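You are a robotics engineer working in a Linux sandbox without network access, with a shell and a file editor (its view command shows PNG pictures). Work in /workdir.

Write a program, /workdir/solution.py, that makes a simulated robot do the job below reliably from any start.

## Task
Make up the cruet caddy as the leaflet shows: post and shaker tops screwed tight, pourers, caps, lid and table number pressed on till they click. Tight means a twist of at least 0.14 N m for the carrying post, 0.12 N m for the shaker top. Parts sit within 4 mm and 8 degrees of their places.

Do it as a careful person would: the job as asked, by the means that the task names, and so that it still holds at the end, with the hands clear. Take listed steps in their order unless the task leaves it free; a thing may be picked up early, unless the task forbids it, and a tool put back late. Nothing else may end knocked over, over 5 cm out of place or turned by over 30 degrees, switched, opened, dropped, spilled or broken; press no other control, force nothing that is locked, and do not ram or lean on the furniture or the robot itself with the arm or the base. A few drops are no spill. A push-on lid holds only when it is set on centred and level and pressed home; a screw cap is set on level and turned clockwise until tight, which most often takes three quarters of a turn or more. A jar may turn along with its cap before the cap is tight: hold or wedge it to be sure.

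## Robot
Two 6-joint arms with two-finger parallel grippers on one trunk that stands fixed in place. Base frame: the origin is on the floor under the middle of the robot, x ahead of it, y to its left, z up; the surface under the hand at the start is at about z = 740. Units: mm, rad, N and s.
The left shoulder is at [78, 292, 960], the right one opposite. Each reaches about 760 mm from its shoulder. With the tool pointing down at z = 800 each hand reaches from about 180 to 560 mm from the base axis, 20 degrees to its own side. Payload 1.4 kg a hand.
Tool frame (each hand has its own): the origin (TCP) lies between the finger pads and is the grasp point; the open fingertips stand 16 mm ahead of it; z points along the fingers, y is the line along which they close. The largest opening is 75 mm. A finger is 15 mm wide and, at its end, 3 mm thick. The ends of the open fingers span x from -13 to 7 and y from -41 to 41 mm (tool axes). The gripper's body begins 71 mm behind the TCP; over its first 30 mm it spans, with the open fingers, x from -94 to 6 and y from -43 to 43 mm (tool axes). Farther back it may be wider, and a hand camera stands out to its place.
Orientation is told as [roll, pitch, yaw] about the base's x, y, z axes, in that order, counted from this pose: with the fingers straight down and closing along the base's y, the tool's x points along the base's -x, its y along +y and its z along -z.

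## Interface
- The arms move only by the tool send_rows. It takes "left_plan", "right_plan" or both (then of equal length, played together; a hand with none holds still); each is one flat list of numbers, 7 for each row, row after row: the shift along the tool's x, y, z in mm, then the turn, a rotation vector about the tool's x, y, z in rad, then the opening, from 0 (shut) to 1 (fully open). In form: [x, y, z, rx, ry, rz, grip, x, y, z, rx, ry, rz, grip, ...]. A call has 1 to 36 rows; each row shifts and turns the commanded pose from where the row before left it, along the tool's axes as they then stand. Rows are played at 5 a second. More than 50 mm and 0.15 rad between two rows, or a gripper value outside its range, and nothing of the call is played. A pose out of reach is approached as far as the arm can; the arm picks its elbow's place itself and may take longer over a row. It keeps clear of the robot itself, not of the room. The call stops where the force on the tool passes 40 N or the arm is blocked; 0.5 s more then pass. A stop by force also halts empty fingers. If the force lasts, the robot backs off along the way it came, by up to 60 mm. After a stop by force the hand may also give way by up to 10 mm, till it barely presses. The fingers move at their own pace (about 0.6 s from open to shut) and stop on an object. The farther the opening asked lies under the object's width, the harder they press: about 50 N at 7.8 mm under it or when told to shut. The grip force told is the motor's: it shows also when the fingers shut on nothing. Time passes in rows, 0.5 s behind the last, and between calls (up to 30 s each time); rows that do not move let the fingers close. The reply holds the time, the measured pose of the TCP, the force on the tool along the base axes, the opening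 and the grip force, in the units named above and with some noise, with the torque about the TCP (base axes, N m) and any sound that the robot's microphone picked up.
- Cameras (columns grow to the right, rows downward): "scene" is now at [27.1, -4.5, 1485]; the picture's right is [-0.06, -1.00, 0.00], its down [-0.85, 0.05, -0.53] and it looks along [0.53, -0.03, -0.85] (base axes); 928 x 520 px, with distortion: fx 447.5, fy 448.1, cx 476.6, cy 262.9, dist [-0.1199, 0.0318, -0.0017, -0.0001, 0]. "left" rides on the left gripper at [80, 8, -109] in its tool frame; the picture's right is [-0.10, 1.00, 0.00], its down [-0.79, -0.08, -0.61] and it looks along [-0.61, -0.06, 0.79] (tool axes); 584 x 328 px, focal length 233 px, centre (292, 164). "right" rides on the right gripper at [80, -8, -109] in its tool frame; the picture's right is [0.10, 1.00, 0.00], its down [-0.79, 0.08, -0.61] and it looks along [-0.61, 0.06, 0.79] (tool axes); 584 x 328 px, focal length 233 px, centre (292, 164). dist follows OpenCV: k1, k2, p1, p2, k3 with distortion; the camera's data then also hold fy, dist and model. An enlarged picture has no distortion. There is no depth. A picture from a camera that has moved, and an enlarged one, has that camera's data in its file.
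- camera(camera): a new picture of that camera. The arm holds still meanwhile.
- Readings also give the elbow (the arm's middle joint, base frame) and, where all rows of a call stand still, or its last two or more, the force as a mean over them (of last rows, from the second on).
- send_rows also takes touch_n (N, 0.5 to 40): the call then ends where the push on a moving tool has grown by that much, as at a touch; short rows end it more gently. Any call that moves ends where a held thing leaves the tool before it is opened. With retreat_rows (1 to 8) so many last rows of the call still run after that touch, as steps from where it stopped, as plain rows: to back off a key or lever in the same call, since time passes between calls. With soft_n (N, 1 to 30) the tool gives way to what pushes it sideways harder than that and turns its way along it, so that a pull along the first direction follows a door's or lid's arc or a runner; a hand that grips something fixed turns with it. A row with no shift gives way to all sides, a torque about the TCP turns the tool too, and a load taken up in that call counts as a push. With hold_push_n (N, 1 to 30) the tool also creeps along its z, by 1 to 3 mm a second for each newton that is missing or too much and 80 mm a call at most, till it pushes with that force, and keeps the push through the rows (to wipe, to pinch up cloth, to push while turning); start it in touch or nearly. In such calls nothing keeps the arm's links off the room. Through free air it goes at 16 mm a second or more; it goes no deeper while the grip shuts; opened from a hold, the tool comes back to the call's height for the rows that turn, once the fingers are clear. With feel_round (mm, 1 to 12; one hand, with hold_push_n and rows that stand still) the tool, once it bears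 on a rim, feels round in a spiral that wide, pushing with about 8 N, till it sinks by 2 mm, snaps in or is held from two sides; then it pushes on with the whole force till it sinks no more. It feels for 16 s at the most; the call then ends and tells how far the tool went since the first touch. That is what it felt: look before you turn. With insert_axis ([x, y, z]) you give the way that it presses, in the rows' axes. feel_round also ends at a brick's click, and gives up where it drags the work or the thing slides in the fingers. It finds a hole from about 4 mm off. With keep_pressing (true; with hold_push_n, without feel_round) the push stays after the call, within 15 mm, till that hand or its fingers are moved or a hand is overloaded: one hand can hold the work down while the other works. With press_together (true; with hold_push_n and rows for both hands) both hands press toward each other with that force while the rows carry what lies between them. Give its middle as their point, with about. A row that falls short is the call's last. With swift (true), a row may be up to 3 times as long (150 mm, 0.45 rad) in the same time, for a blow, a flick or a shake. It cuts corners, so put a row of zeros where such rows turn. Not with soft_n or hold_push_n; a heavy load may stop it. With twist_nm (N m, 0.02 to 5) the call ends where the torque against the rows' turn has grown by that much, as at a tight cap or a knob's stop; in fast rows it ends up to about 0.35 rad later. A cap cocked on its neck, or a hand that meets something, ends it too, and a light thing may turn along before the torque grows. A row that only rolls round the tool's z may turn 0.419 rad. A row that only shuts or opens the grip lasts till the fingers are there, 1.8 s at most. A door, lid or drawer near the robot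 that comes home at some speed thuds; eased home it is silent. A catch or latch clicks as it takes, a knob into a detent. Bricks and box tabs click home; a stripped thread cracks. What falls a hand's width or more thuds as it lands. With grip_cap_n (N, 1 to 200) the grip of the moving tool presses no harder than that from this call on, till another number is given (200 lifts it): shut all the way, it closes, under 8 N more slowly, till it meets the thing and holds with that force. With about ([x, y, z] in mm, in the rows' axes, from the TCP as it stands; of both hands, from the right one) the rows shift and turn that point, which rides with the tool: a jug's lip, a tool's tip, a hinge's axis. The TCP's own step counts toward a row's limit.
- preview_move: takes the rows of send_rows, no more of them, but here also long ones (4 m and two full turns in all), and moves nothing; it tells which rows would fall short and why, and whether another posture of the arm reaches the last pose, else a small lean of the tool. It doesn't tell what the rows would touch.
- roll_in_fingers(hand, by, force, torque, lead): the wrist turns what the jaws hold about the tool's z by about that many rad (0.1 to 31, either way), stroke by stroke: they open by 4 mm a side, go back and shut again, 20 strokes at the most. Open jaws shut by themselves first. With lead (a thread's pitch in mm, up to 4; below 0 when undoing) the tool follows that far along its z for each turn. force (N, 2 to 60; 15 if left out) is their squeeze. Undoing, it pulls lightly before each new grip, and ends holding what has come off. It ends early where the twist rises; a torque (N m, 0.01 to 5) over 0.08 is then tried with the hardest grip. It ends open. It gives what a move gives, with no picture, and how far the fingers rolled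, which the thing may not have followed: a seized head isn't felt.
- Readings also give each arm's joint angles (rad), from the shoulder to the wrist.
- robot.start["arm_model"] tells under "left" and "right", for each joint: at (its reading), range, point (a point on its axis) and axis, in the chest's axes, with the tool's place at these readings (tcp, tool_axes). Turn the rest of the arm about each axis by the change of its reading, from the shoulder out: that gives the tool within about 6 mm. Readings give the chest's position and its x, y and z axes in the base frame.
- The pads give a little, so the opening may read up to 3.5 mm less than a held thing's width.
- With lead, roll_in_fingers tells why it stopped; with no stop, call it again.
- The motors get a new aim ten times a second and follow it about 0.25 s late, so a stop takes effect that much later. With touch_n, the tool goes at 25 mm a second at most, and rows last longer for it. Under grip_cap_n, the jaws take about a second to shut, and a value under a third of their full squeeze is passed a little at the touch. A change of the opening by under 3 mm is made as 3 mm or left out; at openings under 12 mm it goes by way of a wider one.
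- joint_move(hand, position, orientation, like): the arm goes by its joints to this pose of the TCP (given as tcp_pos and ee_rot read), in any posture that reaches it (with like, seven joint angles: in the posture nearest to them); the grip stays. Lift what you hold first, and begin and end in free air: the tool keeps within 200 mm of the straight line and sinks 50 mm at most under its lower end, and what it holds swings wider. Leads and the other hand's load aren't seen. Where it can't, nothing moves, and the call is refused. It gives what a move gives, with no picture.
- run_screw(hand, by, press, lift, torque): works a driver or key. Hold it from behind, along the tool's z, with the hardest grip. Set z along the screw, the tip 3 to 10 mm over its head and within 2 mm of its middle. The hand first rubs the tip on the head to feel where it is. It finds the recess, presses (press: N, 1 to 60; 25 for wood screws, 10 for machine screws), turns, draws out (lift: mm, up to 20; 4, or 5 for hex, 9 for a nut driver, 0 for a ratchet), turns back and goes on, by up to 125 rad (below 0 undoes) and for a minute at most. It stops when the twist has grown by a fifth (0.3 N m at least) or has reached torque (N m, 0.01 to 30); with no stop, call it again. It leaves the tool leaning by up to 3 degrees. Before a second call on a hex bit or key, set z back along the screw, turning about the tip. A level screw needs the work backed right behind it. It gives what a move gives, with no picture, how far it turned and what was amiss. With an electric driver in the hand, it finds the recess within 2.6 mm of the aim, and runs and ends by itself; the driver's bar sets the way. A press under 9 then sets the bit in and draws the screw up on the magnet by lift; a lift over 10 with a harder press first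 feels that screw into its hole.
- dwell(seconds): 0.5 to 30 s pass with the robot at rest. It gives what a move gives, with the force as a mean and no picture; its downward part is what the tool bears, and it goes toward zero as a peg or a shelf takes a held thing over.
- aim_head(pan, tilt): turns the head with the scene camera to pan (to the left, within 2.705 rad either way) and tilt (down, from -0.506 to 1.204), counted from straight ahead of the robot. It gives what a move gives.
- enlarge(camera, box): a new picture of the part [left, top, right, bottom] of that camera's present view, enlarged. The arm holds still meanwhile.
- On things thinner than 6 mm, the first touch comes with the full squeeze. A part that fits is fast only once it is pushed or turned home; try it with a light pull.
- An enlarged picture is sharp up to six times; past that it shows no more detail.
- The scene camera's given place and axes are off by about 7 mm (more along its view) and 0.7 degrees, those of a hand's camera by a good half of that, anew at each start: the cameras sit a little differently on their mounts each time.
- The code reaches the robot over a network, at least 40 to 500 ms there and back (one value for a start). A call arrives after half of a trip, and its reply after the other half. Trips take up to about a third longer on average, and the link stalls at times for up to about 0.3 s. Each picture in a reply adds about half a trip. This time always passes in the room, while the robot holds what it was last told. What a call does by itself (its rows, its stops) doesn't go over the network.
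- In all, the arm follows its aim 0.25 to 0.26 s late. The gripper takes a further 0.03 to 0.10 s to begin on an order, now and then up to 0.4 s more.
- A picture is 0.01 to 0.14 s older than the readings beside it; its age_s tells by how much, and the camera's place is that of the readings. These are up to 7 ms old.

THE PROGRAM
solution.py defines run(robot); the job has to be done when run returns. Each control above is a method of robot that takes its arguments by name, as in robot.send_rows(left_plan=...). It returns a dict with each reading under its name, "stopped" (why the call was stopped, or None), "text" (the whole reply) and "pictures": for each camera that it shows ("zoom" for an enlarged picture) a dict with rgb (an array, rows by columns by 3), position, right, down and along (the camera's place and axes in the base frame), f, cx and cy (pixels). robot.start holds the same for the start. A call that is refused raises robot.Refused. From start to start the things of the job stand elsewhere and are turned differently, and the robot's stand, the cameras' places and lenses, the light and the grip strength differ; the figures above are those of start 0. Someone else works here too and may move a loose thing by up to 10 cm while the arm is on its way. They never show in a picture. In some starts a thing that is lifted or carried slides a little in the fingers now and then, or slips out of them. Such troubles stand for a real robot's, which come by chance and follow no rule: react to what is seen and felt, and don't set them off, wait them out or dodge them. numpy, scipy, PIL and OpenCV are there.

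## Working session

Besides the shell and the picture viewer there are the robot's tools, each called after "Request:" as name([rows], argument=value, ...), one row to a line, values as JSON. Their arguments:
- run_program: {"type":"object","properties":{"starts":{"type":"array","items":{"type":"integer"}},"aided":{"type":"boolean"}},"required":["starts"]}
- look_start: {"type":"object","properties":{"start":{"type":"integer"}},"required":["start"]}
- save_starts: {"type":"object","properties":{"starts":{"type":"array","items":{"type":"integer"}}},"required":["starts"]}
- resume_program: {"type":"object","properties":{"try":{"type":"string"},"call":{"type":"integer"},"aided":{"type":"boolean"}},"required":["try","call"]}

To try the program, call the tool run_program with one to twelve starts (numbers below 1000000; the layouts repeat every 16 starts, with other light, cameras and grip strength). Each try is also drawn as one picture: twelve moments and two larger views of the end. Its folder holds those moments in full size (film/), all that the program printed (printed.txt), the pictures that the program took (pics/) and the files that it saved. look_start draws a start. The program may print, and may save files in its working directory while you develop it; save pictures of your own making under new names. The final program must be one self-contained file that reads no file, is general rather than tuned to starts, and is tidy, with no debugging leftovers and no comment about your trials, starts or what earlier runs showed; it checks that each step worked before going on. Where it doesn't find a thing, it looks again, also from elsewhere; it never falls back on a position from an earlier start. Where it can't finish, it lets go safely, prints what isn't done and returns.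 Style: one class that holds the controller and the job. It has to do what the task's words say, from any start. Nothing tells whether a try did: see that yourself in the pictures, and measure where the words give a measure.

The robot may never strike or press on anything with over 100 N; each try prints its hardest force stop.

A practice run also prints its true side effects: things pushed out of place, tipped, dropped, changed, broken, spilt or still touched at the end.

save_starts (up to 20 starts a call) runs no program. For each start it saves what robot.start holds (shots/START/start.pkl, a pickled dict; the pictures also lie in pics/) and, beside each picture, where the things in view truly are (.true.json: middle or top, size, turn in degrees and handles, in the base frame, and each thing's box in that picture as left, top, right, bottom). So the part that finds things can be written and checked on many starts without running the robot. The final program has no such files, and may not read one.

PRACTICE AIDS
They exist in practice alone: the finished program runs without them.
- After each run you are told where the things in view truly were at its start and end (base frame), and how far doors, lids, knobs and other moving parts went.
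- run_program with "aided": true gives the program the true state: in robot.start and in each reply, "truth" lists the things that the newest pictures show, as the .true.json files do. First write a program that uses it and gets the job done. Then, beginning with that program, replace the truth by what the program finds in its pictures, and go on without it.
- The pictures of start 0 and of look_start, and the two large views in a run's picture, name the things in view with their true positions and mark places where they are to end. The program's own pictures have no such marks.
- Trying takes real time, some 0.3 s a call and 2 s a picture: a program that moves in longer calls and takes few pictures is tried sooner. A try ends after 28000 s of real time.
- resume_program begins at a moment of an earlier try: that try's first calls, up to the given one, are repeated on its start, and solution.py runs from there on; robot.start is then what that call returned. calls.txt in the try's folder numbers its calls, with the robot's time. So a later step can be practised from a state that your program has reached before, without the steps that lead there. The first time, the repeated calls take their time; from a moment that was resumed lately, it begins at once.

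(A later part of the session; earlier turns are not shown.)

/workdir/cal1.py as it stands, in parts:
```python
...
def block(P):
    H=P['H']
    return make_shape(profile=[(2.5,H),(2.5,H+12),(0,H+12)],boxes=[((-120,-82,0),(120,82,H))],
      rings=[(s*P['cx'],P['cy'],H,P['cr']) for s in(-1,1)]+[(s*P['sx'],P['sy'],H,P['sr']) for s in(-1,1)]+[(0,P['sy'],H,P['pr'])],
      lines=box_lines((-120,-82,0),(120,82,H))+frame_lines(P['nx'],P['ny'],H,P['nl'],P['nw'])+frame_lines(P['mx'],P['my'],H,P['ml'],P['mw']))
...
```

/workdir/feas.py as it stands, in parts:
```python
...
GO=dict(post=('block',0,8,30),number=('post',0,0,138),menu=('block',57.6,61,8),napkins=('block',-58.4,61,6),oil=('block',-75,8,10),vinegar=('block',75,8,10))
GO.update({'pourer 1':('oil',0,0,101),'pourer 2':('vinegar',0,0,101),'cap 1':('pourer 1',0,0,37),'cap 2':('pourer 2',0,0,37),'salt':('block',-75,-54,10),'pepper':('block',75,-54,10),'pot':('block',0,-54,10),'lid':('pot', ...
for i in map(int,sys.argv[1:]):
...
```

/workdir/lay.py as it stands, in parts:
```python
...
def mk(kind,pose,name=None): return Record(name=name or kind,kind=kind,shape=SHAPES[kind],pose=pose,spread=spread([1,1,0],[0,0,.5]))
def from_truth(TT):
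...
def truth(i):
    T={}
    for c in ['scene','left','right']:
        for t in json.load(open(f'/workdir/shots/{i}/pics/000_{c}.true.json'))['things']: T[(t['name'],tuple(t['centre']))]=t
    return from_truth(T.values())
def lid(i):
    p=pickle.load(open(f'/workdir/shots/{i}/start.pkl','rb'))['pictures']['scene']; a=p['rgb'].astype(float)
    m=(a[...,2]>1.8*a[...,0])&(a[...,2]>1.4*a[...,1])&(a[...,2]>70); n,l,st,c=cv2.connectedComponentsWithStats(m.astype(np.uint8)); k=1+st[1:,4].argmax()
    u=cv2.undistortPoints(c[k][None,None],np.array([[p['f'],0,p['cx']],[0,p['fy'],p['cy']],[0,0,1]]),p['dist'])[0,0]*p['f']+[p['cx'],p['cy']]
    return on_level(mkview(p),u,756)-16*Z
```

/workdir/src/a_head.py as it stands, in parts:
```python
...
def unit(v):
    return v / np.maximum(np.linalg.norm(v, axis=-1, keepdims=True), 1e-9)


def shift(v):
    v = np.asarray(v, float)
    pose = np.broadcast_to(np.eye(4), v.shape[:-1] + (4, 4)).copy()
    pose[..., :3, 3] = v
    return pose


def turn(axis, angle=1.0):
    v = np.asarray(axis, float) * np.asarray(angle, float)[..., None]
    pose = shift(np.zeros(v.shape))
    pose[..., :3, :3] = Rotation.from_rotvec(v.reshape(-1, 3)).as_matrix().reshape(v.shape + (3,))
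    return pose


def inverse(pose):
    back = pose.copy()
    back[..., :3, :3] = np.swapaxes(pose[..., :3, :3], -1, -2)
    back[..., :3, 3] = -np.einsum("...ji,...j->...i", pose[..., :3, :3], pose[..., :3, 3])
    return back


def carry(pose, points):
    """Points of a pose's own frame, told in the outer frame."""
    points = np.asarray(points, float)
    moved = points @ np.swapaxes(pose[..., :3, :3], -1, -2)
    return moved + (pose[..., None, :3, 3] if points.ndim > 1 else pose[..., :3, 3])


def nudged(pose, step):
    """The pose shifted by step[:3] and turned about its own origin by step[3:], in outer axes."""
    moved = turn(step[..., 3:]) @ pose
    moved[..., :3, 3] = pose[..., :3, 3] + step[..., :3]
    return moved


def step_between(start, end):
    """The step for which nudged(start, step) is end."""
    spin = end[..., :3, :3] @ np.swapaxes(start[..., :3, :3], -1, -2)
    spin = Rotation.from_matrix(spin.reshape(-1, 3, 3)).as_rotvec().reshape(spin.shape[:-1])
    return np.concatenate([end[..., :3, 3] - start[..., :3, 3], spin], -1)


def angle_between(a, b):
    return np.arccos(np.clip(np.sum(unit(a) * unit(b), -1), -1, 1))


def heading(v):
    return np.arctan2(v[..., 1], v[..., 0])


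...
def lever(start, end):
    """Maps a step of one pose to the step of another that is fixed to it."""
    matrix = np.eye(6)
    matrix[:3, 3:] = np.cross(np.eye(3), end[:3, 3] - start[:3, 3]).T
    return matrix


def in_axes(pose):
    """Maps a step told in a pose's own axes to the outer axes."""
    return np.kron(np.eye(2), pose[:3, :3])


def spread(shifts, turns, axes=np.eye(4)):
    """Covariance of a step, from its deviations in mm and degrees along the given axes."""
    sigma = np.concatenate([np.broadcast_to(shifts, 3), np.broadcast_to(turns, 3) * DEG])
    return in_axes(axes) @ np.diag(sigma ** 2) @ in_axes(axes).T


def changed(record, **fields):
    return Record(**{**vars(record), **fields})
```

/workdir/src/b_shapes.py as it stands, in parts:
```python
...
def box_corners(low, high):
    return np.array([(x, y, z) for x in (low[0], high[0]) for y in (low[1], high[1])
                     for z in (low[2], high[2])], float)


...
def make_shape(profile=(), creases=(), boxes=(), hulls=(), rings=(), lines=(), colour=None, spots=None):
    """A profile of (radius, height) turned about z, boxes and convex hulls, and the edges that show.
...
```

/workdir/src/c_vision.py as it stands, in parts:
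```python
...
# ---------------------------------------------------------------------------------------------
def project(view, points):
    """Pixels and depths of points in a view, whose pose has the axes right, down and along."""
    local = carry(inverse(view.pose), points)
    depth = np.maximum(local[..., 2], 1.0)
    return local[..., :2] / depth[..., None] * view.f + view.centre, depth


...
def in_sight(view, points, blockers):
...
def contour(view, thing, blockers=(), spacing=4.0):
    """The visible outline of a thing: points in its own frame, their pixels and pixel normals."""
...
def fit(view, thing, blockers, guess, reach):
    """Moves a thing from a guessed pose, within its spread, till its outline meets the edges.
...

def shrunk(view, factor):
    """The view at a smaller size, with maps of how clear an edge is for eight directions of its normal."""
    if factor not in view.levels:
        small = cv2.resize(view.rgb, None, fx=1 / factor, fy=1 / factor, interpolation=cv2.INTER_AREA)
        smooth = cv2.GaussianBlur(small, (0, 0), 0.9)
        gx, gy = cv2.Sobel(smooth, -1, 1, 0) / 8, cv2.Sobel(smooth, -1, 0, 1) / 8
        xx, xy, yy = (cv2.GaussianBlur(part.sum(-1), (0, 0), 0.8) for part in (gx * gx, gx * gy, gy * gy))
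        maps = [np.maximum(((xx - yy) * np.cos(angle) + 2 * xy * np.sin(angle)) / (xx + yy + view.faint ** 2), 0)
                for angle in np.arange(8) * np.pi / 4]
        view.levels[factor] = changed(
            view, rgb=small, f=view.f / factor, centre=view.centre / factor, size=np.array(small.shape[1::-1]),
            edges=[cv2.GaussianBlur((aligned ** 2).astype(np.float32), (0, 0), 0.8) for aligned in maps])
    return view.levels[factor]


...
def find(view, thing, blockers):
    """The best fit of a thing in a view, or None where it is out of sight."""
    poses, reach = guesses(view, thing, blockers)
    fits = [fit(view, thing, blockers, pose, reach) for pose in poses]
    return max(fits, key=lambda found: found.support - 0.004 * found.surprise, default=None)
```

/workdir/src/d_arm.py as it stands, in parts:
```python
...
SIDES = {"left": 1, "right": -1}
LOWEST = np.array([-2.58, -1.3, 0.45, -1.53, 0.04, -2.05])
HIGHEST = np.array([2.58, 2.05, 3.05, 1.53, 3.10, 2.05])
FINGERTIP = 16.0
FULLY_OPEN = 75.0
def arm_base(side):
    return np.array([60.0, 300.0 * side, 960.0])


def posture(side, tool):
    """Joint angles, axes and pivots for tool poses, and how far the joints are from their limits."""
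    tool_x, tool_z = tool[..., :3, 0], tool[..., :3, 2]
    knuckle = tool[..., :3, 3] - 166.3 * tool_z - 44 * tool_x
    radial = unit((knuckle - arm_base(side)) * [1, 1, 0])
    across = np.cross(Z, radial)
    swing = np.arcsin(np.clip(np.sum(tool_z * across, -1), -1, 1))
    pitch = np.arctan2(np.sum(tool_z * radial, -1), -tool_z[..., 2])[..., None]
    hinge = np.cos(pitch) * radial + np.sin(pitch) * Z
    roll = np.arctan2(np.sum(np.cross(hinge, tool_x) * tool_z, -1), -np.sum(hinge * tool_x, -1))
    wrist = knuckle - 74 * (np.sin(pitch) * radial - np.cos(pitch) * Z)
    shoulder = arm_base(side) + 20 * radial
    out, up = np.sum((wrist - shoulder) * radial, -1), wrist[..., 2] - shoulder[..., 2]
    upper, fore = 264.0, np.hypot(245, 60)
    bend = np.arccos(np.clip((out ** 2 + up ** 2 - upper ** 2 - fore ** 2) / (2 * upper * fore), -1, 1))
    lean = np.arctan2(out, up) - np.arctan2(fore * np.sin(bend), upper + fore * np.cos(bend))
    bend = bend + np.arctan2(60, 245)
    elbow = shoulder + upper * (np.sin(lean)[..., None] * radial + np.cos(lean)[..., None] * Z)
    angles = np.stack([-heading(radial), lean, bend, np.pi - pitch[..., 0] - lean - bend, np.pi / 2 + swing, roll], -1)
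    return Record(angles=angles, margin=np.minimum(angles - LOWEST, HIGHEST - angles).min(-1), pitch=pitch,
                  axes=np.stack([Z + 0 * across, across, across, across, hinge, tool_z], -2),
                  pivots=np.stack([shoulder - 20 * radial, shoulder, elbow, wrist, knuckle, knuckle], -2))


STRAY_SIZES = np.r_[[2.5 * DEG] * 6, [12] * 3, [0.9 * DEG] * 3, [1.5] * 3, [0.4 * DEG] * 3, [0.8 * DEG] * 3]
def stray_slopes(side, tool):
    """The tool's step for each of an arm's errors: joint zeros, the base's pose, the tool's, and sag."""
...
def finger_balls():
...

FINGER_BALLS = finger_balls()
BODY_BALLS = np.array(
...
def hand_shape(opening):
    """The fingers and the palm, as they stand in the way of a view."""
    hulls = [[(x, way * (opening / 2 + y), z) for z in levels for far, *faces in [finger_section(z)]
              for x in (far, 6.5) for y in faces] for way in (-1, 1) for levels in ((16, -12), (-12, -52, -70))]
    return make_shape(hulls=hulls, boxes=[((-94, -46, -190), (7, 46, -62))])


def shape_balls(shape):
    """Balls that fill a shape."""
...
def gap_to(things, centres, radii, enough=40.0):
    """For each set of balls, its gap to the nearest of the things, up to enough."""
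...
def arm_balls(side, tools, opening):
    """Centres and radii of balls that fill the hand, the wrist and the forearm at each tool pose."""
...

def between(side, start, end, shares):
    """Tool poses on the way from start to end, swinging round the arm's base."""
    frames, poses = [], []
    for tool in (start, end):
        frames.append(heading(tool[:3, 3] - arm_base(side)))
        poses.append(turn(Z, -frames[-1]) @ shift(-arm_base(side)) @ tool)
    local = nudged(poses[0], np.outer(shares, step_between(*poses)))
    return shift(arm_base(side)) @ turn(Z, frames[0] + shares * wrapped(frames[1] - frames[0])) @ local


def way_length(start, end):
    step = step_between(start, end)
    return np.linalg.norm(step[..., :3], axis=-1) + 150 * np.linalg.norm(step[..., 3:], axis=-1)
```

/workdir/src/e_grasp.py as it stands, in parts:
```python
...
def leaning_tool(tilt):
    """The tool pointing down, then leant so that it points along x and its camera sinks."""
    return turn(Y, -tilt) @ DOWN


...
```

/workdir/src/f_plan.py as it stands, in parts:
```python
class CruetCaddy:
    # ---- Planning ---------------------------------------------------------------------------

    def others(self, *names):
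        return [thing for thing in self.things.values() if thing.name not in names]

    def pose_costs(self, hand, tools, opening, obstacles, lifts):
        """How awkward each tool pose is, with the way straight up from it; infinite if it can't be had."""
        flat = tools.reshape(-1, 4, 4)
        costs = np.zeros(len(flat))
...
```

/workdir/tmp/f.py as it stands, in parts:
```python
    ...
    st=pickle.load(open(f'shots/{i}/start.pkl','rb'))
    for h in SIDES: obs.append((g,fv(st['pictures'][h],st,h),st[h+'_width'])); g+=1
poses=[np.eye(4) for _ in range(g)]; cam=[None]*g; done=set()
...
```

View /workdir/tmp/a.png

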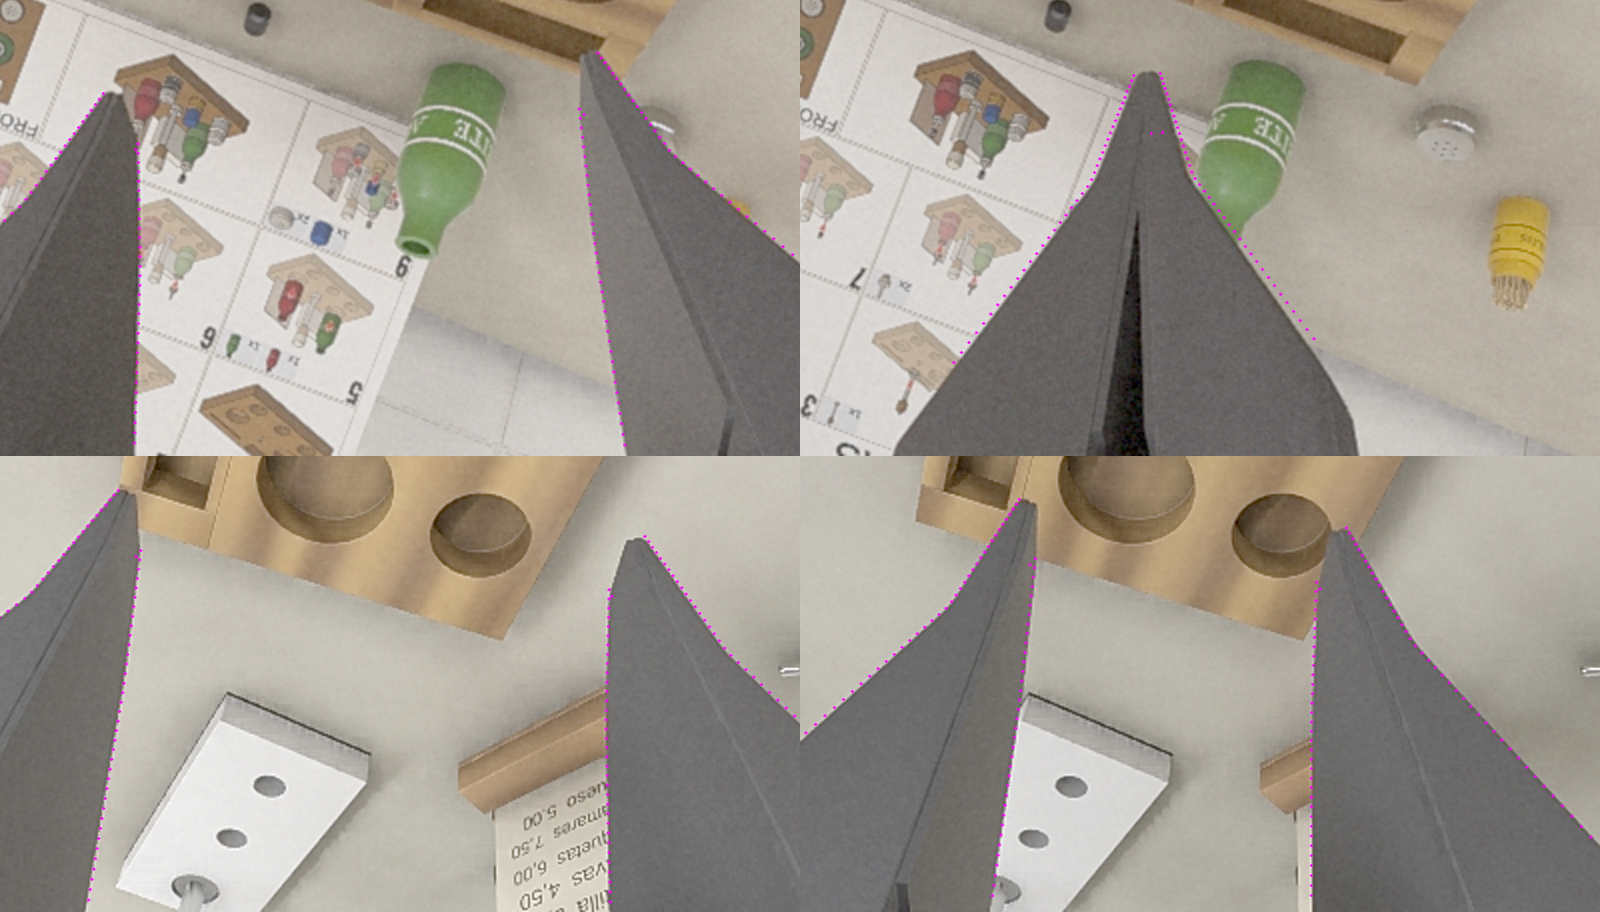

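```bash
cd /workdir && mkdir -p bak && python3 - <<'E'
s=open('src/d_arm.py').read()
i=s.index('def between(')
s=s[:i]+'''def way_length(start, end):
    step = step_between(start, end)
    return np.linalg.norm(step[..., :3], axis=-1) + 150 * np.linalg.norm(step[..., 3:], axis=-1)


def straight(start, end):
    shares = np.linspace(0, 1, int(way_length(start, end) / 8) + 2)
    return nudged(start, np.outer(shares, step_between(start, end)))


def swing(side, start, end):
    """Tool poses from start to end that swing round the arm's base and turn the wrist's joints evenly."""
    ends = np.array([start, end])
    knuckles = carry(ends, KNUCKLE) - arm_base(side)
    wrists = Rotation.from_matrix((turn(Z, -heading(knuckles)) @ ends @ DOWN)[:, :3, :3]).as_euler("YXZ")
    first, last = np.c_[heading(knuckles), np.hypot(*knuckles.T[:2]), knuckles[:, 2], wrists]
    count = int(np.abs(last - first) @ (500, 1, 1, 200, 200, 100) / 14) + 2
    azimuth, radius, height, pitch, sway, roll = np.linspace(first, last, count).T
    return (shift(arm_base(side)) @ turn(Z, azimuth) @ shift(np.c_[radius, 0 * radius, height])
            @ turn(Y, pitch) @ turn(X, sway) @ turn(Z, roll) @ DOWN @ shift(-KNUCKLE))


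def levelled(poses):
    """The poses, each turned the shortest way till its z points up."""
    axes = poses[..., :3, 2]
    return nudged(poses, np.concatenate([0 * axes, unit(np.cross(axes, Z)) * angle_between(axes, Z)[..., None]], -1))


def paced(side, poses, pace):
    """Poses one row apart along a way, at pace mm a row, with a gentle start and end."""
    steps = step_between(poses[:-1], poses[1:])
    joints = np.abs(np.diff(posture(side, poses).angles, axis=0)).max(-1)
    times = np.r_[0, np.cumsum(1e-6 + np.max([np.linalg.norm(steps[:, :3], axis=1) / pace, joints / 0.15,
                                              np.linalg.norm(steps[:, 3:], axis=1) / min(0.14, pace / 120)], 0))]
    count = int(np.ceil(times[-1])) + 3 * int(times[-1] > 1.5)
    speeds = np.minimum(np.minimum(np.arange(1, count + 1), np.arange(count, 0, -1)), 2.5)
    moments = np.cumsum(speeds) / speeds.sum() * times[-1]
    index = np.clip(np.searchsorted(times, moments) - 1, 0, len(steps) - 1)
    return nudged(poses[index], steps[index] * ((moments - times[index]) / np.diff(times)[index])[:, None])


'''
s=s.replace('FINGERTIP = 16.0','KNUCKLE = np.array([-44, 0, -166.3])\nFINGERTIP = 16.0').replace('knuckle = tool[..., :3, 3] - 166.3 * tool_z - 44 * tool_x','knuckle = carry(tool, KNUCKLE)')
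s=s.replace('''    return make_shape(hulls=hulls, boxes=[((-94, -46, -190), (7, 46, -62))])''','''    lines = [[(x, way * (opening / 2 + y), z) for x, y, z in line] for way in (-1, 1) for line in FINGER_EDGES]
    return changed(make_shape(hulls=hulls, lines=lines), middle=np.zeros(3))''')
s=s.replace('FINGER_BALLS = finger_balls()','''FINGER_EDGES = [((6.5, 2, 14), (6.5, 7, -13.7)), ((6.5, 7, -13.7), (6.5, 20.4, -45)), ((-20.7, 0.4, 0), (-44, 1.5, -30))]
FINGER_BALLS = finger_balls()''')
open('src/d_arm.py','w').write(s)
s=open('src/f_plan.py').read().replace('class CruetCaddy:\n','')
open('src/h_plan.py','w').write(s)
E
rm src/f_plan.py
cat > src/f_belief.py <<'E'
KINDS = {name: name.split()[0] for name in (
    "block", "stand", "holder", "leaflet", "post", "number", "menu", "napkins", "oil", "vinegar", "pourer 1",
    "pourer 2", "cap 1", "cap 2", "salt", "pepper", "pot", "lid", "top 1", "top 2")}
LOCAL_STRAY = spread(1.0, 0.25)


class Setback(Exception):
    """A step did not work; the text says how."""


class CruetCaddy:
    """The controller and the job.

    One Kalman filter holds the errors of the scene camera, of both arms with their cameras, and of
    every thing's pose. Each outline that is found in a picture corrects all of them together.
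    """

    def __init__(self, robot):
        self.robot, self.things, self.sounds = robot, {}, []
        self.random = np.random.default_rng(0)
        sizes = {"scene": 6, **dict.fromkeys(KINDS, 6)}
        for hand in SIDES:
            sizes.update({hand: len(STRAY_SIZES), hand + " local": 6, hand + " mount": 6})
        ends = np.cumsum(list(sizes.values()))
        self.slots = {name: slice(end - size, end) for (name, size), end in zip(sizes.items(), ends)}
        self.doubt = np.zeros((ends[-1], ends[-1]))
        self.scene_error = np.zeros(6)
        self.loosen("scene", spread(6, 0.6))
        self.arms = {}
        for hand, side in SIDES.items():
            reading = read_tool(robot.start, hand)
            self.arms[hand] = Record(
                side=side, reading=reading, stray=np.zeros(len(STRAY_SIZES)), local=np.zeros(6), held=None,
                mount=inverse(reading) @ camera_pose(robot.start["pictures"][hand]),
                width=robot.start[hand + "_width"], opening=robot.start[hand + "_width"])
            self.loosen(hand, np.diag(STRAY_SIZES ** 2))
            self.loosen(hand + " local", LOCAL_STRAY)
            self.loosen(hand + " mount", spread(3.6, 0.35))

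    # ---- The filter ---------------------------------------------------------------------------

    def own(self, name):
        """Picks one body's errors out of all."""
        return np.eye(len(self.doubt))[self.slots[name]]

    def loosen(self, name, noise):
        self.doubt[self.slots[name], self.slots[name]] += noise

    def redefine(self, name, slopes, noise):
        """A body's errors are from now on these slopes of all errors, and some noise of their own."""
        self.doubt[self.slots[name]] = slopes @ self.doubt
        self.doubt[:, self.slots[name]] = self.doubt @ slopes.T
        self.loosen(name, noise)

    def stray(self, hand, readings):
        arm = self.arms[hand]
        return stray_slopes(arm.side, readings) @ arm.stray + arm.local

    def tool(self, hand):
        """Where the tool truly is."""
        return nudged(self.arms[hand].reading, self.stray(hand, self.arms[hand].reading))

    def reading_for(self, hand, tools, rounds=3):
        readings = tools
        for _ in range(rounds):
            readings = nudged(tools, -self.stray(hand, readings))
        return readings

    def tool_slopes(self, hand):
        arm = self.arms[hand]
        return stray_slopes(arm.side, arm.reading) @ self.own(hand) + self.own(hand + " local")

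    def thing_slopes(self, thing):
        if thing.hand is None:
            return self.own(thing.name)
        tool = self.tool(thing.hand)
        slopes = lever(tool, thing.pose) @ self.tool_slopes(thing.hand)
        return slopes + in_axes(tool) @ self.own(thing.name) if thing.name in KINDS else slopes

    def thing_pose(self, thing):
        return self.things[thing.name].pose if thing.hand is None else self.tool(thing.hand) @ thing.in_hand

    def view_pose(self, view):
        if view.camera == "scene":
            return nudged(view.given, self.scene_error)
        return self.tool(view.camera) @ self.arms[view.camera].mount

    def view_slopes(self, view):
        if view.camera == "scene":
            return self.own("scene")
        tool = self.tool(view.camera)
        return (lever(tool, view.pose) @ self.tool_slopes(view.camera)
                + in_axes(tool) @ self.own(view.camera + " mount"))

    def correct(self, change):
        self.scene_error += change[self.slots["scene"]]
        for hand, arm in self.arms.items():
            arm.stray += change[self.slots[hand]]
            arm.local += change[self.slots[hand + " local"]]
            arm.mount = nudged(arm.mount, change[self.slots[hand + " mount"]])
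        for name, thing in self.things.items():
            if thing.hand is None:
                thing.pose = nudged(thing.pose, change[self.slots[name]])
            else:
                thing.in_hand = nudged(thing.in_hand, change[self.slots[name]])
                thing.pose = self.thing_pose(thing)

    def put(self, name, pose, noise, slopes=None):
        """Notes a thing at rest, as sure as the noise and what the slopes tie it to."""
        self.things[name] = Record(name=name, kind=KINDS[name], shape=SHAPES[KINDS[name]], pose=pose, hand=None)
        self.redefine(name, 0 * self.own(name) if slopes is None else slopes, noise)

    def fingers(self, hand):
        return Record(name=hand + " fingers", kind="fingers", shape=hand_shape(self.arms[hand].width),
                      pose=self.tool(hand), hand=hand, in_hand=np.eye(4))

    # ---- Looking ------------------------------------------------------------------------------

    def call(self, control, **arguments):
        """Calls the robot and notes its readings."""
        reply = getattr(self.robot, control)(**arguments)
        for hand, arm in self.arms.items():
            reading = read_tool(reply, hand)
            kept = np.exp(-max(way_length(arm.reading, reading) - 0.5, 0) / 300)
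            arm.reading, arm.width, arm.local = reading, reply[hand + "_width"], arm.local * kept
            if kept < 1:
                self.redefine(hand + " local", kept * self.own(hand + " local"), (1 - kept ** 2) * LOCAL_STRAY)
            if arm.held:
                arm.held.pose = self.thing_pose(arm.held)
        return reply

    def picture(self, camera, points=None, most=6.0):
        """A new view of a camera, enlarged round the points if any are given."""
        size, focal, centre = LENSES["scene" if camera == "scene" else "hand"]
        view = Record(camera=camera, size=size, f=focal, centre=centre, levels={},
                      given=self.scene_pose if camera == "scene" else None)
        low, high = np.zeros(2), size
        if points is not None:
            pixels = np.clip(project(changed(view, pose=self.view_pose(view)), points)[0], 0, size)
            box = size * np.clip(np.max((np.ptp(pixels, axis=0) + 8) / size), 1 / most, 1)
            low = np.clip((pixels.min(0) + pixels.max(0) - box) / 2, 0, size - box)
            high = low + box
        reply = self.call("enlarge", camera=camera, box=[float(edge) for edge in (*low, *np.minimum(high, size))])
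        picture = reply["pictures"]["zoom"]
        rgb = picture["rgb"].astype(np.float32)
        grain = np.median(np.abs(rgb[2:] - rgb[:-2]).mean(-1))
        view = changed(view, rgb=rgb, size=np.array(rgb.shape[1::-1]), f=picture["f"], given=camera_pose(picture),
                       centre=np.array([picture["cx"], picture["cy"]]), faint=2.0 + 0.6 * grain)
        view.pose = self.view_pose(view)
        return view

    def blockers(self, view):
        return [*self.things.values(), *(self.fingers(hand) for hand in SIDES)]

    def sight(self, view, thing, noise=0.0):
        """Fits a thing in a view, within what the filter allows and the noise; nothing is noted yet."""
        view.pose = self.view_pose(view)
        thing = changed(thing, pose=self.thing_pose(thing))
        slopes = self.thing_slopes(thing) - lever(view.pose, thing.pose) @ self.view_slopes(view)
        floor = shape_doubt(view, thing)
        view.levels = {factor: changed(level, pose=view.pose) for factor, level in view.levels.items()}
        return find(view, changed(thing, slopes=slopes, spread=slopes @ self.doubt @ slopes.T + floor + noise,
                                  floor=floor), self.blockers(view))

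    def accept(self, view, found):
        """Corrects the filter by a fit."""
        seen, applied = inverse(view.pose) @ found.pose, np.zeros(len(self.doubt))
        cross = self.doubt @ found.slopes.T
        damping = np.linalg.inv(np.eye(6) + found.information @ (found.slopes @ cross + found.floor))
        for _ in range(3):
            miss = step_between(self.thing_pose(found), self.view_pose(view) @ seen) + found.slopes @ applied
            change = cross @ damping @ (found.pull + found.information @ miss)
            self.correct(change - applied)
            applied = change
        self.doubt -= cross @ damping @ found.information @ cross.T
        self.doubt = (self.doubt + self.doubt.T) / 2
        view.pose = self.view_pose(view)

    def observe(self, view, thing, least=0.5):
        found = self.sight(view, thing)
        if found and found.support >= least and found.surprise < 30:
            self.accept(view, found)
            return True
        return False

E
cat > src/g_motion.py <<'E'
    # ---- Moving -------------------------------------------------------------------------------

    def play(self, hand, readings, **options):
        """Sends the rows that take the tool's reading through these poses, and returns the last reply."""
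        arm = self.arms[hand]
        poses = np.array([arm.reading, *readings])
        rows = np.c_[step_between(np.eye(4), inverse(poses[:-1]) @ poses[1:]),
                     np.full(len(readings), arm.opening / FULLY_OPEN)]
        for part in np.array_split(rows, (len(rows) + 35) // 36):
            reply = self.call("send_rows", **{hand + "_plan": part.ravel().tolist()}, **options)
            if reply["stopped"]:
                break
        return reply

    def follow(self, hand, way, pace, **options):
        """Moves the true tool along a way."""
        readings = self.reading_for(hand, way)
        readings[0] = self.arms[hand].reading
        return self.play(hand, paced(self.arms[hand].side, readings, pace), **options)

    def glide(self, hand, target, pace=14.0, **options):
        return self.follow(hand, straight(self.tool(hand), target), pace, **options)

    def settle(self, hand, target, point=np.zeros(3), within=0.4):
        """Corrects the tool's place till a point of its frame is where the target pose wants it."""
        for _ in range(5):
            tool = self.tool(hand)
            miss = carry(target, point) - carry(tool, point)
            if np.linalg.norm(miss * [1, 1, 0.5]) < within and np.linalg.norm(step_between(tool, target)[3:]) < DEG:
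                return
            self.glide(hand, target)

    def set_opening(self, hand, opening, **options):
        arm = self.arms[hand]
        arm.opening = float(np.clip(opening, 0, FULLY_OPEN))
        return self.play(hand, [arm.reading], **options)

    def room(self, hand, tools):
        """The gap from an arm and its load to everything else, at each pose; none beyond the arm's reach."""
        arm = self.arms[hand]
        centres, radii = arm_balls(arm.side, tools, max(arm.width, arm.opening))
        if arm.held:
            balls = shape_balls(arm.held.shape)
            centres = np.concatenate([centres, carry(tools @ arm.held.in_hand, balls[:, :3])], 1)
            radii = np.r_[radii, balls[:, 3]]
        gaps = gap_to([thing for thing in self.things.values() if thing.hand != hand], centres, radii)
        other = OTHER[hand]
        near, sizes = arm_balls(SIDES[other], self.tool(other)[None], self.arms[other].width)
        near, sizes = near[0, sizes > 5], sizes[sizes > 5]
        apart = np.linalg.norm(centres[:, radii > 5, None] - near, axis=-1) - radii[radii > 5, None] - sizes
        gaps = np.min([gaps, (centres[..., 2] - radii).min(-1) - TABLE, apart.min((1, 2)) - 15], 0)
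        return np.where(posture(arm.side, self.reading_for(hand, tools, 2)).margin > 0, gaps, -np.inf)

    def leg(self, hand, start, end):
        """The way between two poses; a load that is upright at both stays so."""
        arm = self.arms[hand]
        way = swing(arm.side, start, end)
        if arm.held and min((pose @ arm.held.in_hand)[2, 2] for pose in (start, end)) > 0.99:
            way[1:-1] = levelled(way[1:-1] @ arm.held.in_hand) @ inverse(arm.held.in_hand)
        return way

    def find_way(self, hand, goal, margin):
        """The shortest way found that keeps the margin; straight up from its ends it may keep less."""
        start = self.tool(hand)
        lifts = shift(np.outer([0, 30, 60, 100, 140, 190], Z))
        direct = self.leg(hand, start, goal)
        moves = self.random.uniform([-130, -110, 0, 0, 0, -0.6], [70, 110, 260, 0, 0, 0.6], (150, 6))
        vias = nudged(direct[self.random.integers(len(direct), size=len(moves))], moves)
        nodes = np.concatenate([lifts @ start, lifts @ goal, vias[self.room(hand, vias) > margin + 5][:40]])
        lengths = way_length(nodes[:, None], nodes[None]) + 40
        gaps = self.room(hand, nodes)
        ways, last = {}, len(lifts)
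        for i in np.flatnonzero(gaps < margin):
            column = np.arange(len(nodes)) // last == i // last
            lengths[i, ~column] = lengths[~column, i] = np.inf
        for _ in range(400):
            before = dijkstra(np.where(lengths < np.inf, lengths, 0), indices=0, return_predecessors=True)[1]
            if before[last] < 0:
                return None
            chain = [last]
            while chain[0] != 0:
                chain.insert(0, before[chain[0]])
            for i, j in zip(chain, chain[1:]):
                if (i, j) not in ways:
                    upward = i // last == j // last < 2
                    ways[i, j] = straight(nodes[i], nodes[j]) if upward else self.leg(hand, nodes[i], nodes[j])
                    need = min(margin, gaps[i // last * last] - 1) if upward else margin
                    if not self.room(hand, ways[i, j][1:]).min() > need:
                        lengths[i, j] = lengths[j, i] = np.inf
                        break
            else:
                return np.concatenate([start[None]] + [ways[pair][1:] for pair in zip(chain, chain[1:])])
        return None

    def travel(self, hand, goal):
        for margin in (30, 20, 12, 6):
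            way = self.find_way(hand, goal, margin)
            if way is not None:
                if self.follow(hand, way, 26.0 if self.arms[hand].held else 40.0)["stopped"]:
                    raise Setback(f"the {hand} arm was stopped on its way")
                return
        raise Setback(f"no free way for the {hand} arm")

    def park(self, hand):
        home = shift([200, 520 * SIDES[hand], 980]) @ DOWN
        if way_length(self.tool(hand), home) > 60:
            self.travel(hand, home)

E
python3 - <<'E'
s=open('/workdir/src/c_vision.py').read()
s=s.replace('def project(view, points):','''LENSES = {"scene": (np.array([928, 520]), 447.5, np.array([476.6, 262.9])),
          "hand": (np.array([584, 328]), 233.0, np.array([292.0, 164.0]))}


def camera_pose(picture):
    pose = shift(picture["position"])
    pose[:3, :3] = Rotation.from_matrix(np.transpose([picture[axis] for axis in ("right", "down", "along")])).as_matrix()
    return pose


def project(view, points):''',1)
s=s.replace('def shrunk(view','''def shape_doubt(view, thing):
    """How far off a fit may be because the shape is not exact: mostly along the line of sight."""
    middle = shift(carry(thing.pose, thing.shape.middle))
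    ray, radius = middle[:3, 3] - view.pose[:3, 3], thing.shape.radius
    doubt = spread(0.15, 0.15 / radius / DEG)
    doubt[:3, :3] += np.outer(ray, ray) * (0.15 / radius) ** 2
    return lever(middle, thing.pose) @ doubt @ lever(middle, thing.pose).T


def shrunk(view''',1)
open('/workdir/src/c_vision.py','w').write(s)
s=open('/workdir/src/d_arm.py').read()
s=s.replace('LOWEST =','OTHER = {"left": "right", "right": "left"}\nLOWEST =',1).replace('def posture(','''def read_tool(reply, hand):
    pose = shift(reply[hand + "_tcp_pos"])
    pose[:3, :3] = Rotation.from_euler("xyz", reply[hand + "_ee_rot"]).as_matrix()
    return pose @ DOWN


def posture(''',1)
open('/workdir/src/d_arm.py','w').write(s)
E
python3 - <<'E'
import pickle
for s in (8,12):
    L=pickle.load(open(f'/workdir/runs/009_start{s}/log.pkl','rb'))
    for i in (0,1,6,7,8): print({k:v for k,v in L[i].items() if k not in('rgb','state','truth','model','position','down')})
E
```

```text
{'right': array([ 0., -1.,  0.]), 'along': array([ 0.5414,  0.    , -0.8408]), 'f': 499.3, 'cx': 476.6, 'cy': 262.9, 'fy': 499.9, 'dist': array([-1.199e-01,  3.180e-02, -1.700e-03, -1.000e-04,  0.000e+00]), 'age_s': 0.03, 'cam': 'scene', 'tag': ''}
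{'right': array([ 0., -1.,  0.]), 'along': array([ 0.5414,  0.    , -0.8408]), 'f': 1094.8, 'cx': 1162.9, 'cy': 498.9, 'age_s': 0.016, 'cam': 'scene', 'tag': 'tile'}
{'right': array([ 0., -1.,  0.]), 'along': array([ 0.5414,  0.    , -0.8408]), 'f': 1105.5, 'cx': -180.9, 'cy': 58.8, 'age_s': 0.035, 'cam': 'scene', 'tag': 'tile'}
{'right': array([ 0., -1.,  0.]), 'along': array([ 0.5414,  0.    , -0.8408]), 'f': 2413.4, 'cx': 627.8, 'cy': 335.7, 'age_s': 0.024, 'cam': 'scene', 'tag': 'block'}
{'right': array([ 0., -1.,  0.]), 'along': array([ 0.5414,  0.    , -0.8408]), 'f': 3001.8, 'cx': 906.8, 'cy': 829.8, 'age_s': 0.026, 'cam': 'scene', 'tag': 'ceramic oil cruet'}
{'right': array([-6.e-04, -1.e+00,  0.e+00]), 'along': array([ 5.402e-01, -3.000e-04, -8.415e-01]), 'f': 446.6, 'cx': 476.6, 'cy': 262.9, 'fy': 447.1, 'dist': array([-1.199e-01,  3.180e-02, -1.700e-03, -1.000e-04,  0.000e+00]), 'age_s': 0.128, 'cam': 'scene', 'tag': ''}
{'right': array([-6.e-04, -1.e+00,  0.e+00]), 'along': array([ 5.402e-01, -3.000e-04, -8.415e-01]), 'f': 968.3, 'cx': 1160.6, 'cy': 498.1, 'age_s': 0.118, 'cam': 'scene', 'tag': 'tile'}
{'right': array([-6.e-04, -1.e+00,  0.e+00]), 'along': array([ 5.402e-01, -3.000e-04, -8.415e-01]), 'f': 973.6, 'cx': -178.3, 'cy': 58.9, 'age_s': 0.136, 'cam': 'scene', 'tag': 'tile'}
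{'right': array([-6.e-04, -1.e+00,  0.e+00]), 'along': array([ 5.402e-01, -3.000e-04, -8.415e-01]), 'f': 2134.5, 'cx': 217.8, 'cy': 14.5, 'age_s': 0.135, 'cam': 'scene', 'tag': 'block'}
{'right': array([-6.e-04, -1.e+00,  0.e+00]), 'along': array([ 5.402e-01, -3.000e-04, -8.415e-01]), 'f': 2628.6, 'cx': 1397.7, 'cy': 161.9, 'age_s': 0.135, 'cam': 'scene', 'tag': 'ceramic oil cruet'}
```

```bash
cd /workdir && python3 - <<'E'
s=open('src/c_vision.py').read()
i=s.index('LENSES ='); j=s.index('def camera_pose')
s=s[:i]+s[j:]
s=s.replace('def project(view, points):','''def plain_view(camera, picture):
    """A picture's lens and its place as given; the pose is the place as far as it is known."""
    rgb = picture["rgb"].astype(np.float32)
    return Record(camera=camera, rgb=rgb, size=np.array(rgb.shape[1::-1]), f=picture["f"], levels={},
                  centre=np.array([picture["cx"], picture["cy"]]), bulge=np.array(picture.get("dist", (0, 0)))[:2],
                  given=camera_pose(picture), pose=camera_pose(picture),
                  faint=2.0 + 0.6 * np.median(np.abs(rgb[2:] - rgb[:-2]).mean(-1)))


def box_round(view, points, most):
    """The part of a camera's whole view that shows the points, enlarged so many times at most."""
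    flat = np.clip((project(view, points)[0] - view.centre) / view.f, -1.5, 1.5)
    squares = np.sum(flat ** 2, -1, keepdims=True)
    pixels = flat * (1 + view.bulge[0] * squares + view.bulge[1] * squares ** 2) * view.f + view.centre
    pixels = np.clip(pixels, 0, view.size)
    size = view.size * np.clip(np.max((np.ptp(pixels, axis=0) + 8) / view.size), 1 / most, 1)
    low = np.clip((pixels.min(0) + pixels.max(0) - size) / 2, 0, view.size - size)
    return np.r_[low, np.minimum(low + size, view.size)].tolist()


def project(view, points):''',1)
open('src/c_vision.py','w').write(s)
s=open('src/f_belief.py').read()
i=s.index('    def picture('); j=s.index('    def blockers(')
s=s[:i]+'''    def whole_view(self, camera):
        """What a camera would take in now."""
        return changed(self.cameras[camera], pose=self.view_pose(self.cameras[camera]))

    def picture(self, camera, points=None, most=6.0):
        """A new view of a camera, enlarged round the points if any are given."""
        if points is None:
            picture = self.call("camera", camera=camera)["pictures"][camera]
        else:
            box = box_round(self.whole_view(camera), points, most)
            picture = self.call("enlarge", camera=camera, box=box)["pictures"]["zoom"]
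        view = plain_view(camera, picture)
        view.pose = self.view_pose(view)
        return view

'''+s[j:]
s=s.replace('''        self.arms = {}
''','''        self.cameras = {camera: plain_view(camera, picture) for camera, picture in robot.start["pictures"].items()}
        self.arms = {}
''').replace('inverse(reading) @ camera_pose(robot.start["pictures"][hand])','inverse(reading) @ self.cameras[hand].given')
open('src/f_belief.py','w').write(s)
E
cat > src/i_look.py <<'E'
    # ---- Keeping track ------------------------------------------------------------------------

    def viewpoints(self, hand, point, distances, margin):
        """Free tool poses that point at a place from these distances, in many attitudes."""
        count, side = 400, SIDES[hand]
        facing = heading(point - arm_base(side)) + self.random.uniform(-0.7, 0.7, count)
        tools = (shift(point) @ turn(Z, facing) @ leaning_tool(self.random.uniform(-0.3, 1.0, count))
                 @ turn(Z, self.random.normal(0, 0.6, count)) @ shift(np.outer(self.random.uniform(*distances, count), -Z)))
        tools = tools[posture(side, tools).margin > 0.2]
        return tools[self.room(hand, tools) > margin] if len(tools) else tools

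    def see_landmarks(self, view, names):
        """Corrects the filter by those of the named things that show well, the largest first."""
        lengths = {name: len(contour(view, self.things[name], self.blockers(view))[0])
                   for name in names if name in self.things}
        return [name for name in sorted(lengths, key=lengths.get, reverse=True)[:5]
                if lengths[name] > 30 and self.observe(view, self.things[name])]

    def calibrate(self, hand):
        """Learns where the hand's camera sits, and how the arm strays, from a few looks at the block."""
        arm, middle = self.arms[hand], carry(self.things["block"].pose, BLOCK_TOP * Z)
        fingers = self.fingers(hand)
        self.observe(self.picture(hand, carry(fingers.pose, box_corners((-25, -55, -25), (10, 55, 25)))), fingers)
        for _ in range(5):
            tools = self.viewpoints(hand, middle, (120, 260), 60)
            slopes, slot = stray_slopes(arm.side, tools), self.slots[hand]
            doubts = slopes @ self.doubt[slot, slot] @ np.swapaxes(slopes, 1, 2)
            gains = np.linalg.slogdet(doubts + LOCAL_STRAY)[1] - way_length(self.tool(hand), tools) / 200
            self.travel(hand, tools[gains.argmax()])
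            self.see_landmarks(self.picture(hand), ["block"])

E
cat > lab.py <<'E'
from lay import *
import os
def quiet(x): return np.array2string(np.asarray(x,float),precision=1,suppress_small=True,separator=' ',max_line_width=200)
class Lab(CruetCaddy):
    verbose=True
    def __init__(s,robot):
        super().__init__(robot); s.views=[]; s.truth={}; s.last=robot.start; s.ncall=0; s.tag=''
    def call(s,control,**k):
        r=super().call(control,**k); s.last=r; s.ncall+=1
        if r.get('truth') and control in('camera','enlarge'): s.seen_truth=r['truth']
        if r['stopped'] : print(f'   #{s.ncall} STOP',control,r['stopped'][:150])
        return r
    def picture(s,camera,points=None,most=6.0):
        v=super().picture(camera,points,most)
        s.views.append(dict(view=changed(v,rgb=v.rgb.astype(np.uint8),levels={}),n=s.ncall,tag=s.tag,truth=s.last.get('truth'),
            things={n:changed(t,shape=None) for n,t in s.things.items()},arms={h:changed(a,held=None,stray=a.stray.copy(),local=a.local.copy()) for h,a in s.arms.items()},doubt=s.doubt.astype(np.float32),scene_error=s.scene_error.copy()))
        return v
    def sight(s,view,thing,noise=0.0):
        f=super().sight(view,thing,noise)
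        if f and s.verbose and f.seen>=8:
            d=step_between(s.thing_pose(thing),f.pose); print(f'   #{s.ncall} {view.camera[0]} {thing.name}: n{f.seen} sup {f.support:.2f} sur {f.surprise:.1f} d{quiet(d*[1,1,1,57,57,57])}')
        return f
    def save(s): pickle.dump(s.views,open('log.pkl','wb'))
    def truth_survey(s,start=None):
        for h in SIDES:
            s.follow(h,swing(SIDES[h],s.tool(h),shift([200,520*SIDES[h],980])@DOWN),40)
        s.call('aim_head',pan=0.0,tilt=1.0); s.cameras['scene']=s.picture('scene')
        start=int(os.getcwd().split('start')[-1]) if start is None else start
        T=truth(start%16); T.update({n:t for n,t in from_truth(s.last.get('truth') or []).items() if ' ' not in n})
        if 'lid' not in T: T['lid']=mk('lid',shift(lid(start%16)))
        for n,t in T.items(): s.put(n,t.pose,spread([.4,.4,.05],[.02,.02,.4]) if n not in('lid','stand','holder') and t.pose[2,2]>.5 else spread([5,5,.3],[.1,.1,2]))
        s.put('leaflet',shift([760,0,740])@turn(Z,np.pi/2),spread(1,1))
def load(run):
    V=pickle.load(open(glob.glob(f'/workdir/runs/{run}*/log.pkl')[0],'rb'))
    for e in V:
        e['view'].rgb=e['view'].rgb.astype(np.float32)
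        for t in e['things'].values(): t.shape=SHAPES[t.kind]
    return V
E
cat > solution.py <<'E'
import sys; sys.path.insert(0,'/workdir')
from lab import *
def run(robot):
    s=Lab(robot); s.truth_survey()
    try:
        for h in SIDES:
            s.tag='fingers'
            for op in (20,45,75):
                s.set_opening(h,op); s.picture(h,carry(s.tool(h),box_corners((-25,-op/2-12,-15),(10,op/2+12,22))))
            s.tag='cal'; s.calibrate(h); s.verbose=False
            names=[n for n,t in s.things.items() if t.pose[1,3]*SIDES[h]>-60 and n not in('leaflet','block')]
            for n in sorted(names,key=lambda n:abs(s.things[n].pose[1,3])):
                t=s.things[n]; m=carry(t.pose,t.shape.middle)
                for k in range(2):
                    T=s.viewpoints(h,m,(40+t.shape.radius*.5,130+t.shape.radius),30)
                    if not len(T): break
                    cam=T@s.arms[h].mount; el=unit(cam[:,:3,3]-m)[:,2]
                    vis=np.array([in_sight(changed(s.cameras[h],pose=c),carry(t.pose,t.shape.rim),s.others(n)).mean() for c in cam])
                    s.travel(h,T[(3*vis-np.abs(el-(0.2,0.85)[k])).argmax()])
                    s.tag='wide'; s.see_landmarks(s.picture(h),['block','napkins','menu'])
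                    s.tag=n; s.picture(h,carry(t.pose,t.shape.middle+box_corners([-1]*3,[1]*3)*(t.shape.radius*.55+6)))
            s.park(h); s.verbose=True
    finally: s.save(); print(s.ncall,s.last['clock'])
E
python3 -c "import lab"
```

```text
(no output)
```

Request:
run_program(starts=[0], aided=true)

```text
start 0: the program crashed; ended at 6 s after 4 calls; force stops 0; side effects: none; picture: runs/010_start0/film.png
truly, at the start (base frame, mm): cruet caddy block middle [440.0, 117.0, 761.0], turned -3.0 degrees; ceramic oil cruet middle [513.0, 350.0, 796.0], turned -136.0 degrees; ceramic vinegar cruet middle [651.0, 146.0, 796.0], turned 83.0 degrees; salt shaker middle [507.0, 520.0, 771.0], turned -100.0 degrees; pepper shaker middle [668.0, 269.0, 771.0], turned -124.0 degrees; toothpick pot middle [326.0, 256.0, 774.0], turned 72.0 degrees; napkin pack middle [679.0, 76.0, 782.0], turned -168.0 degrees; tapas menu middle [675.0, -120.0, 806.0], turned -117.0 degrees; carrying post middle [557.0, -383.0, 818.0], turned -91.0 degrees; table number middle [333.0, -435.0, 752.0], turned 167.0 degrees; steel pourer middle [480.0, -51.0, 751.0], turned -61.0 degrees; pourer cap middle [489.0, -239.0, 747.0], turned 79.0 degrees; steel pourer middle [662.0, -255.0, 751.0], turned 69.0 degrees; pourer cap middle [344.0, -281.0, 747.0], turned 25.0 degrees; shaker top middle [517.0, 242.0, 749.0], turned -98.0 degrees; shaker top middle [339.0, 440.0, 749.0], turned 41.0 degrees
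truly, at the end (base frame, mm): cruet caddy block middle [440.0, 117.0, 761.0], turned -3.0 degrees; ceramic oil cruet middle [513.0, 350.0, 796.0], turned -136.0 degrees; ceramic vinegar cruet middle [651.0, 146.0, 796.0], turned 83.0 degrees; salt shaker middle [507.0, 520.0, 771.0], turned -100.0 degrees; pepper shaker middle [668.0, 269.0, 771.0], turned -124.0 degrees; toothpick pot middle [326.0, 256.0, 774.0], turned 72.0 degrees; napkin pack middle [679.0, 76.0, 782.0], turned -168.0 degrees; tapas menu middle [675.0, -120.0, 806.0], turned -117.0 degrees; carrying post middle [557.0, -383.0, 818.0], turned -91.0 degrees; table number middle [333.0, -435.0, 752.0], turned 167.0 degrees; steel pourer middle [480.0, -51.0, 751.0], turned -61.0 degrees; pourer cap middle [489.0, -239.0, 747.0], turned 79.0 degrees; steel pourer middle [662.0, -255.0, 751.0], turned 69.0 degrees; pourer cap middle [344.0, -281.0, 747.0], turned 25.0 degrees; shaker top middle [517.0, 242.0, 749.0], turned -98.0 degrees; shaker top middle [339.0, 440.0, 749.0], turned 41.0 degrees
Traceback (most recent call last):
  File "solution.py", line 4, in run
    s=Lab(robot); s.truth_survey()
                  ~~~~~~~~~~~~~~^^
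  File "/workdir/lab.py", line 27, in truth_survey
    s.call('aim_head',pan=0.0,tilt=1.0); s.cameras['scene']=s.picture('scene')
                                                            ~~~~~~~~~^^^^^^^^^
  File "/workdir/lab.py", line 14, in picture
    v=super().picture(camera,points,most)
  File "src", line 855, in picture
  File "/workdir/lab.py", line 9, in call
    r=super().call(control,**k); s.last=r; s.ncall+=1
  File "src", line 839, in call
  File "src", line 475, in read_tool
KeyError: 'left_tcp_pos'
```

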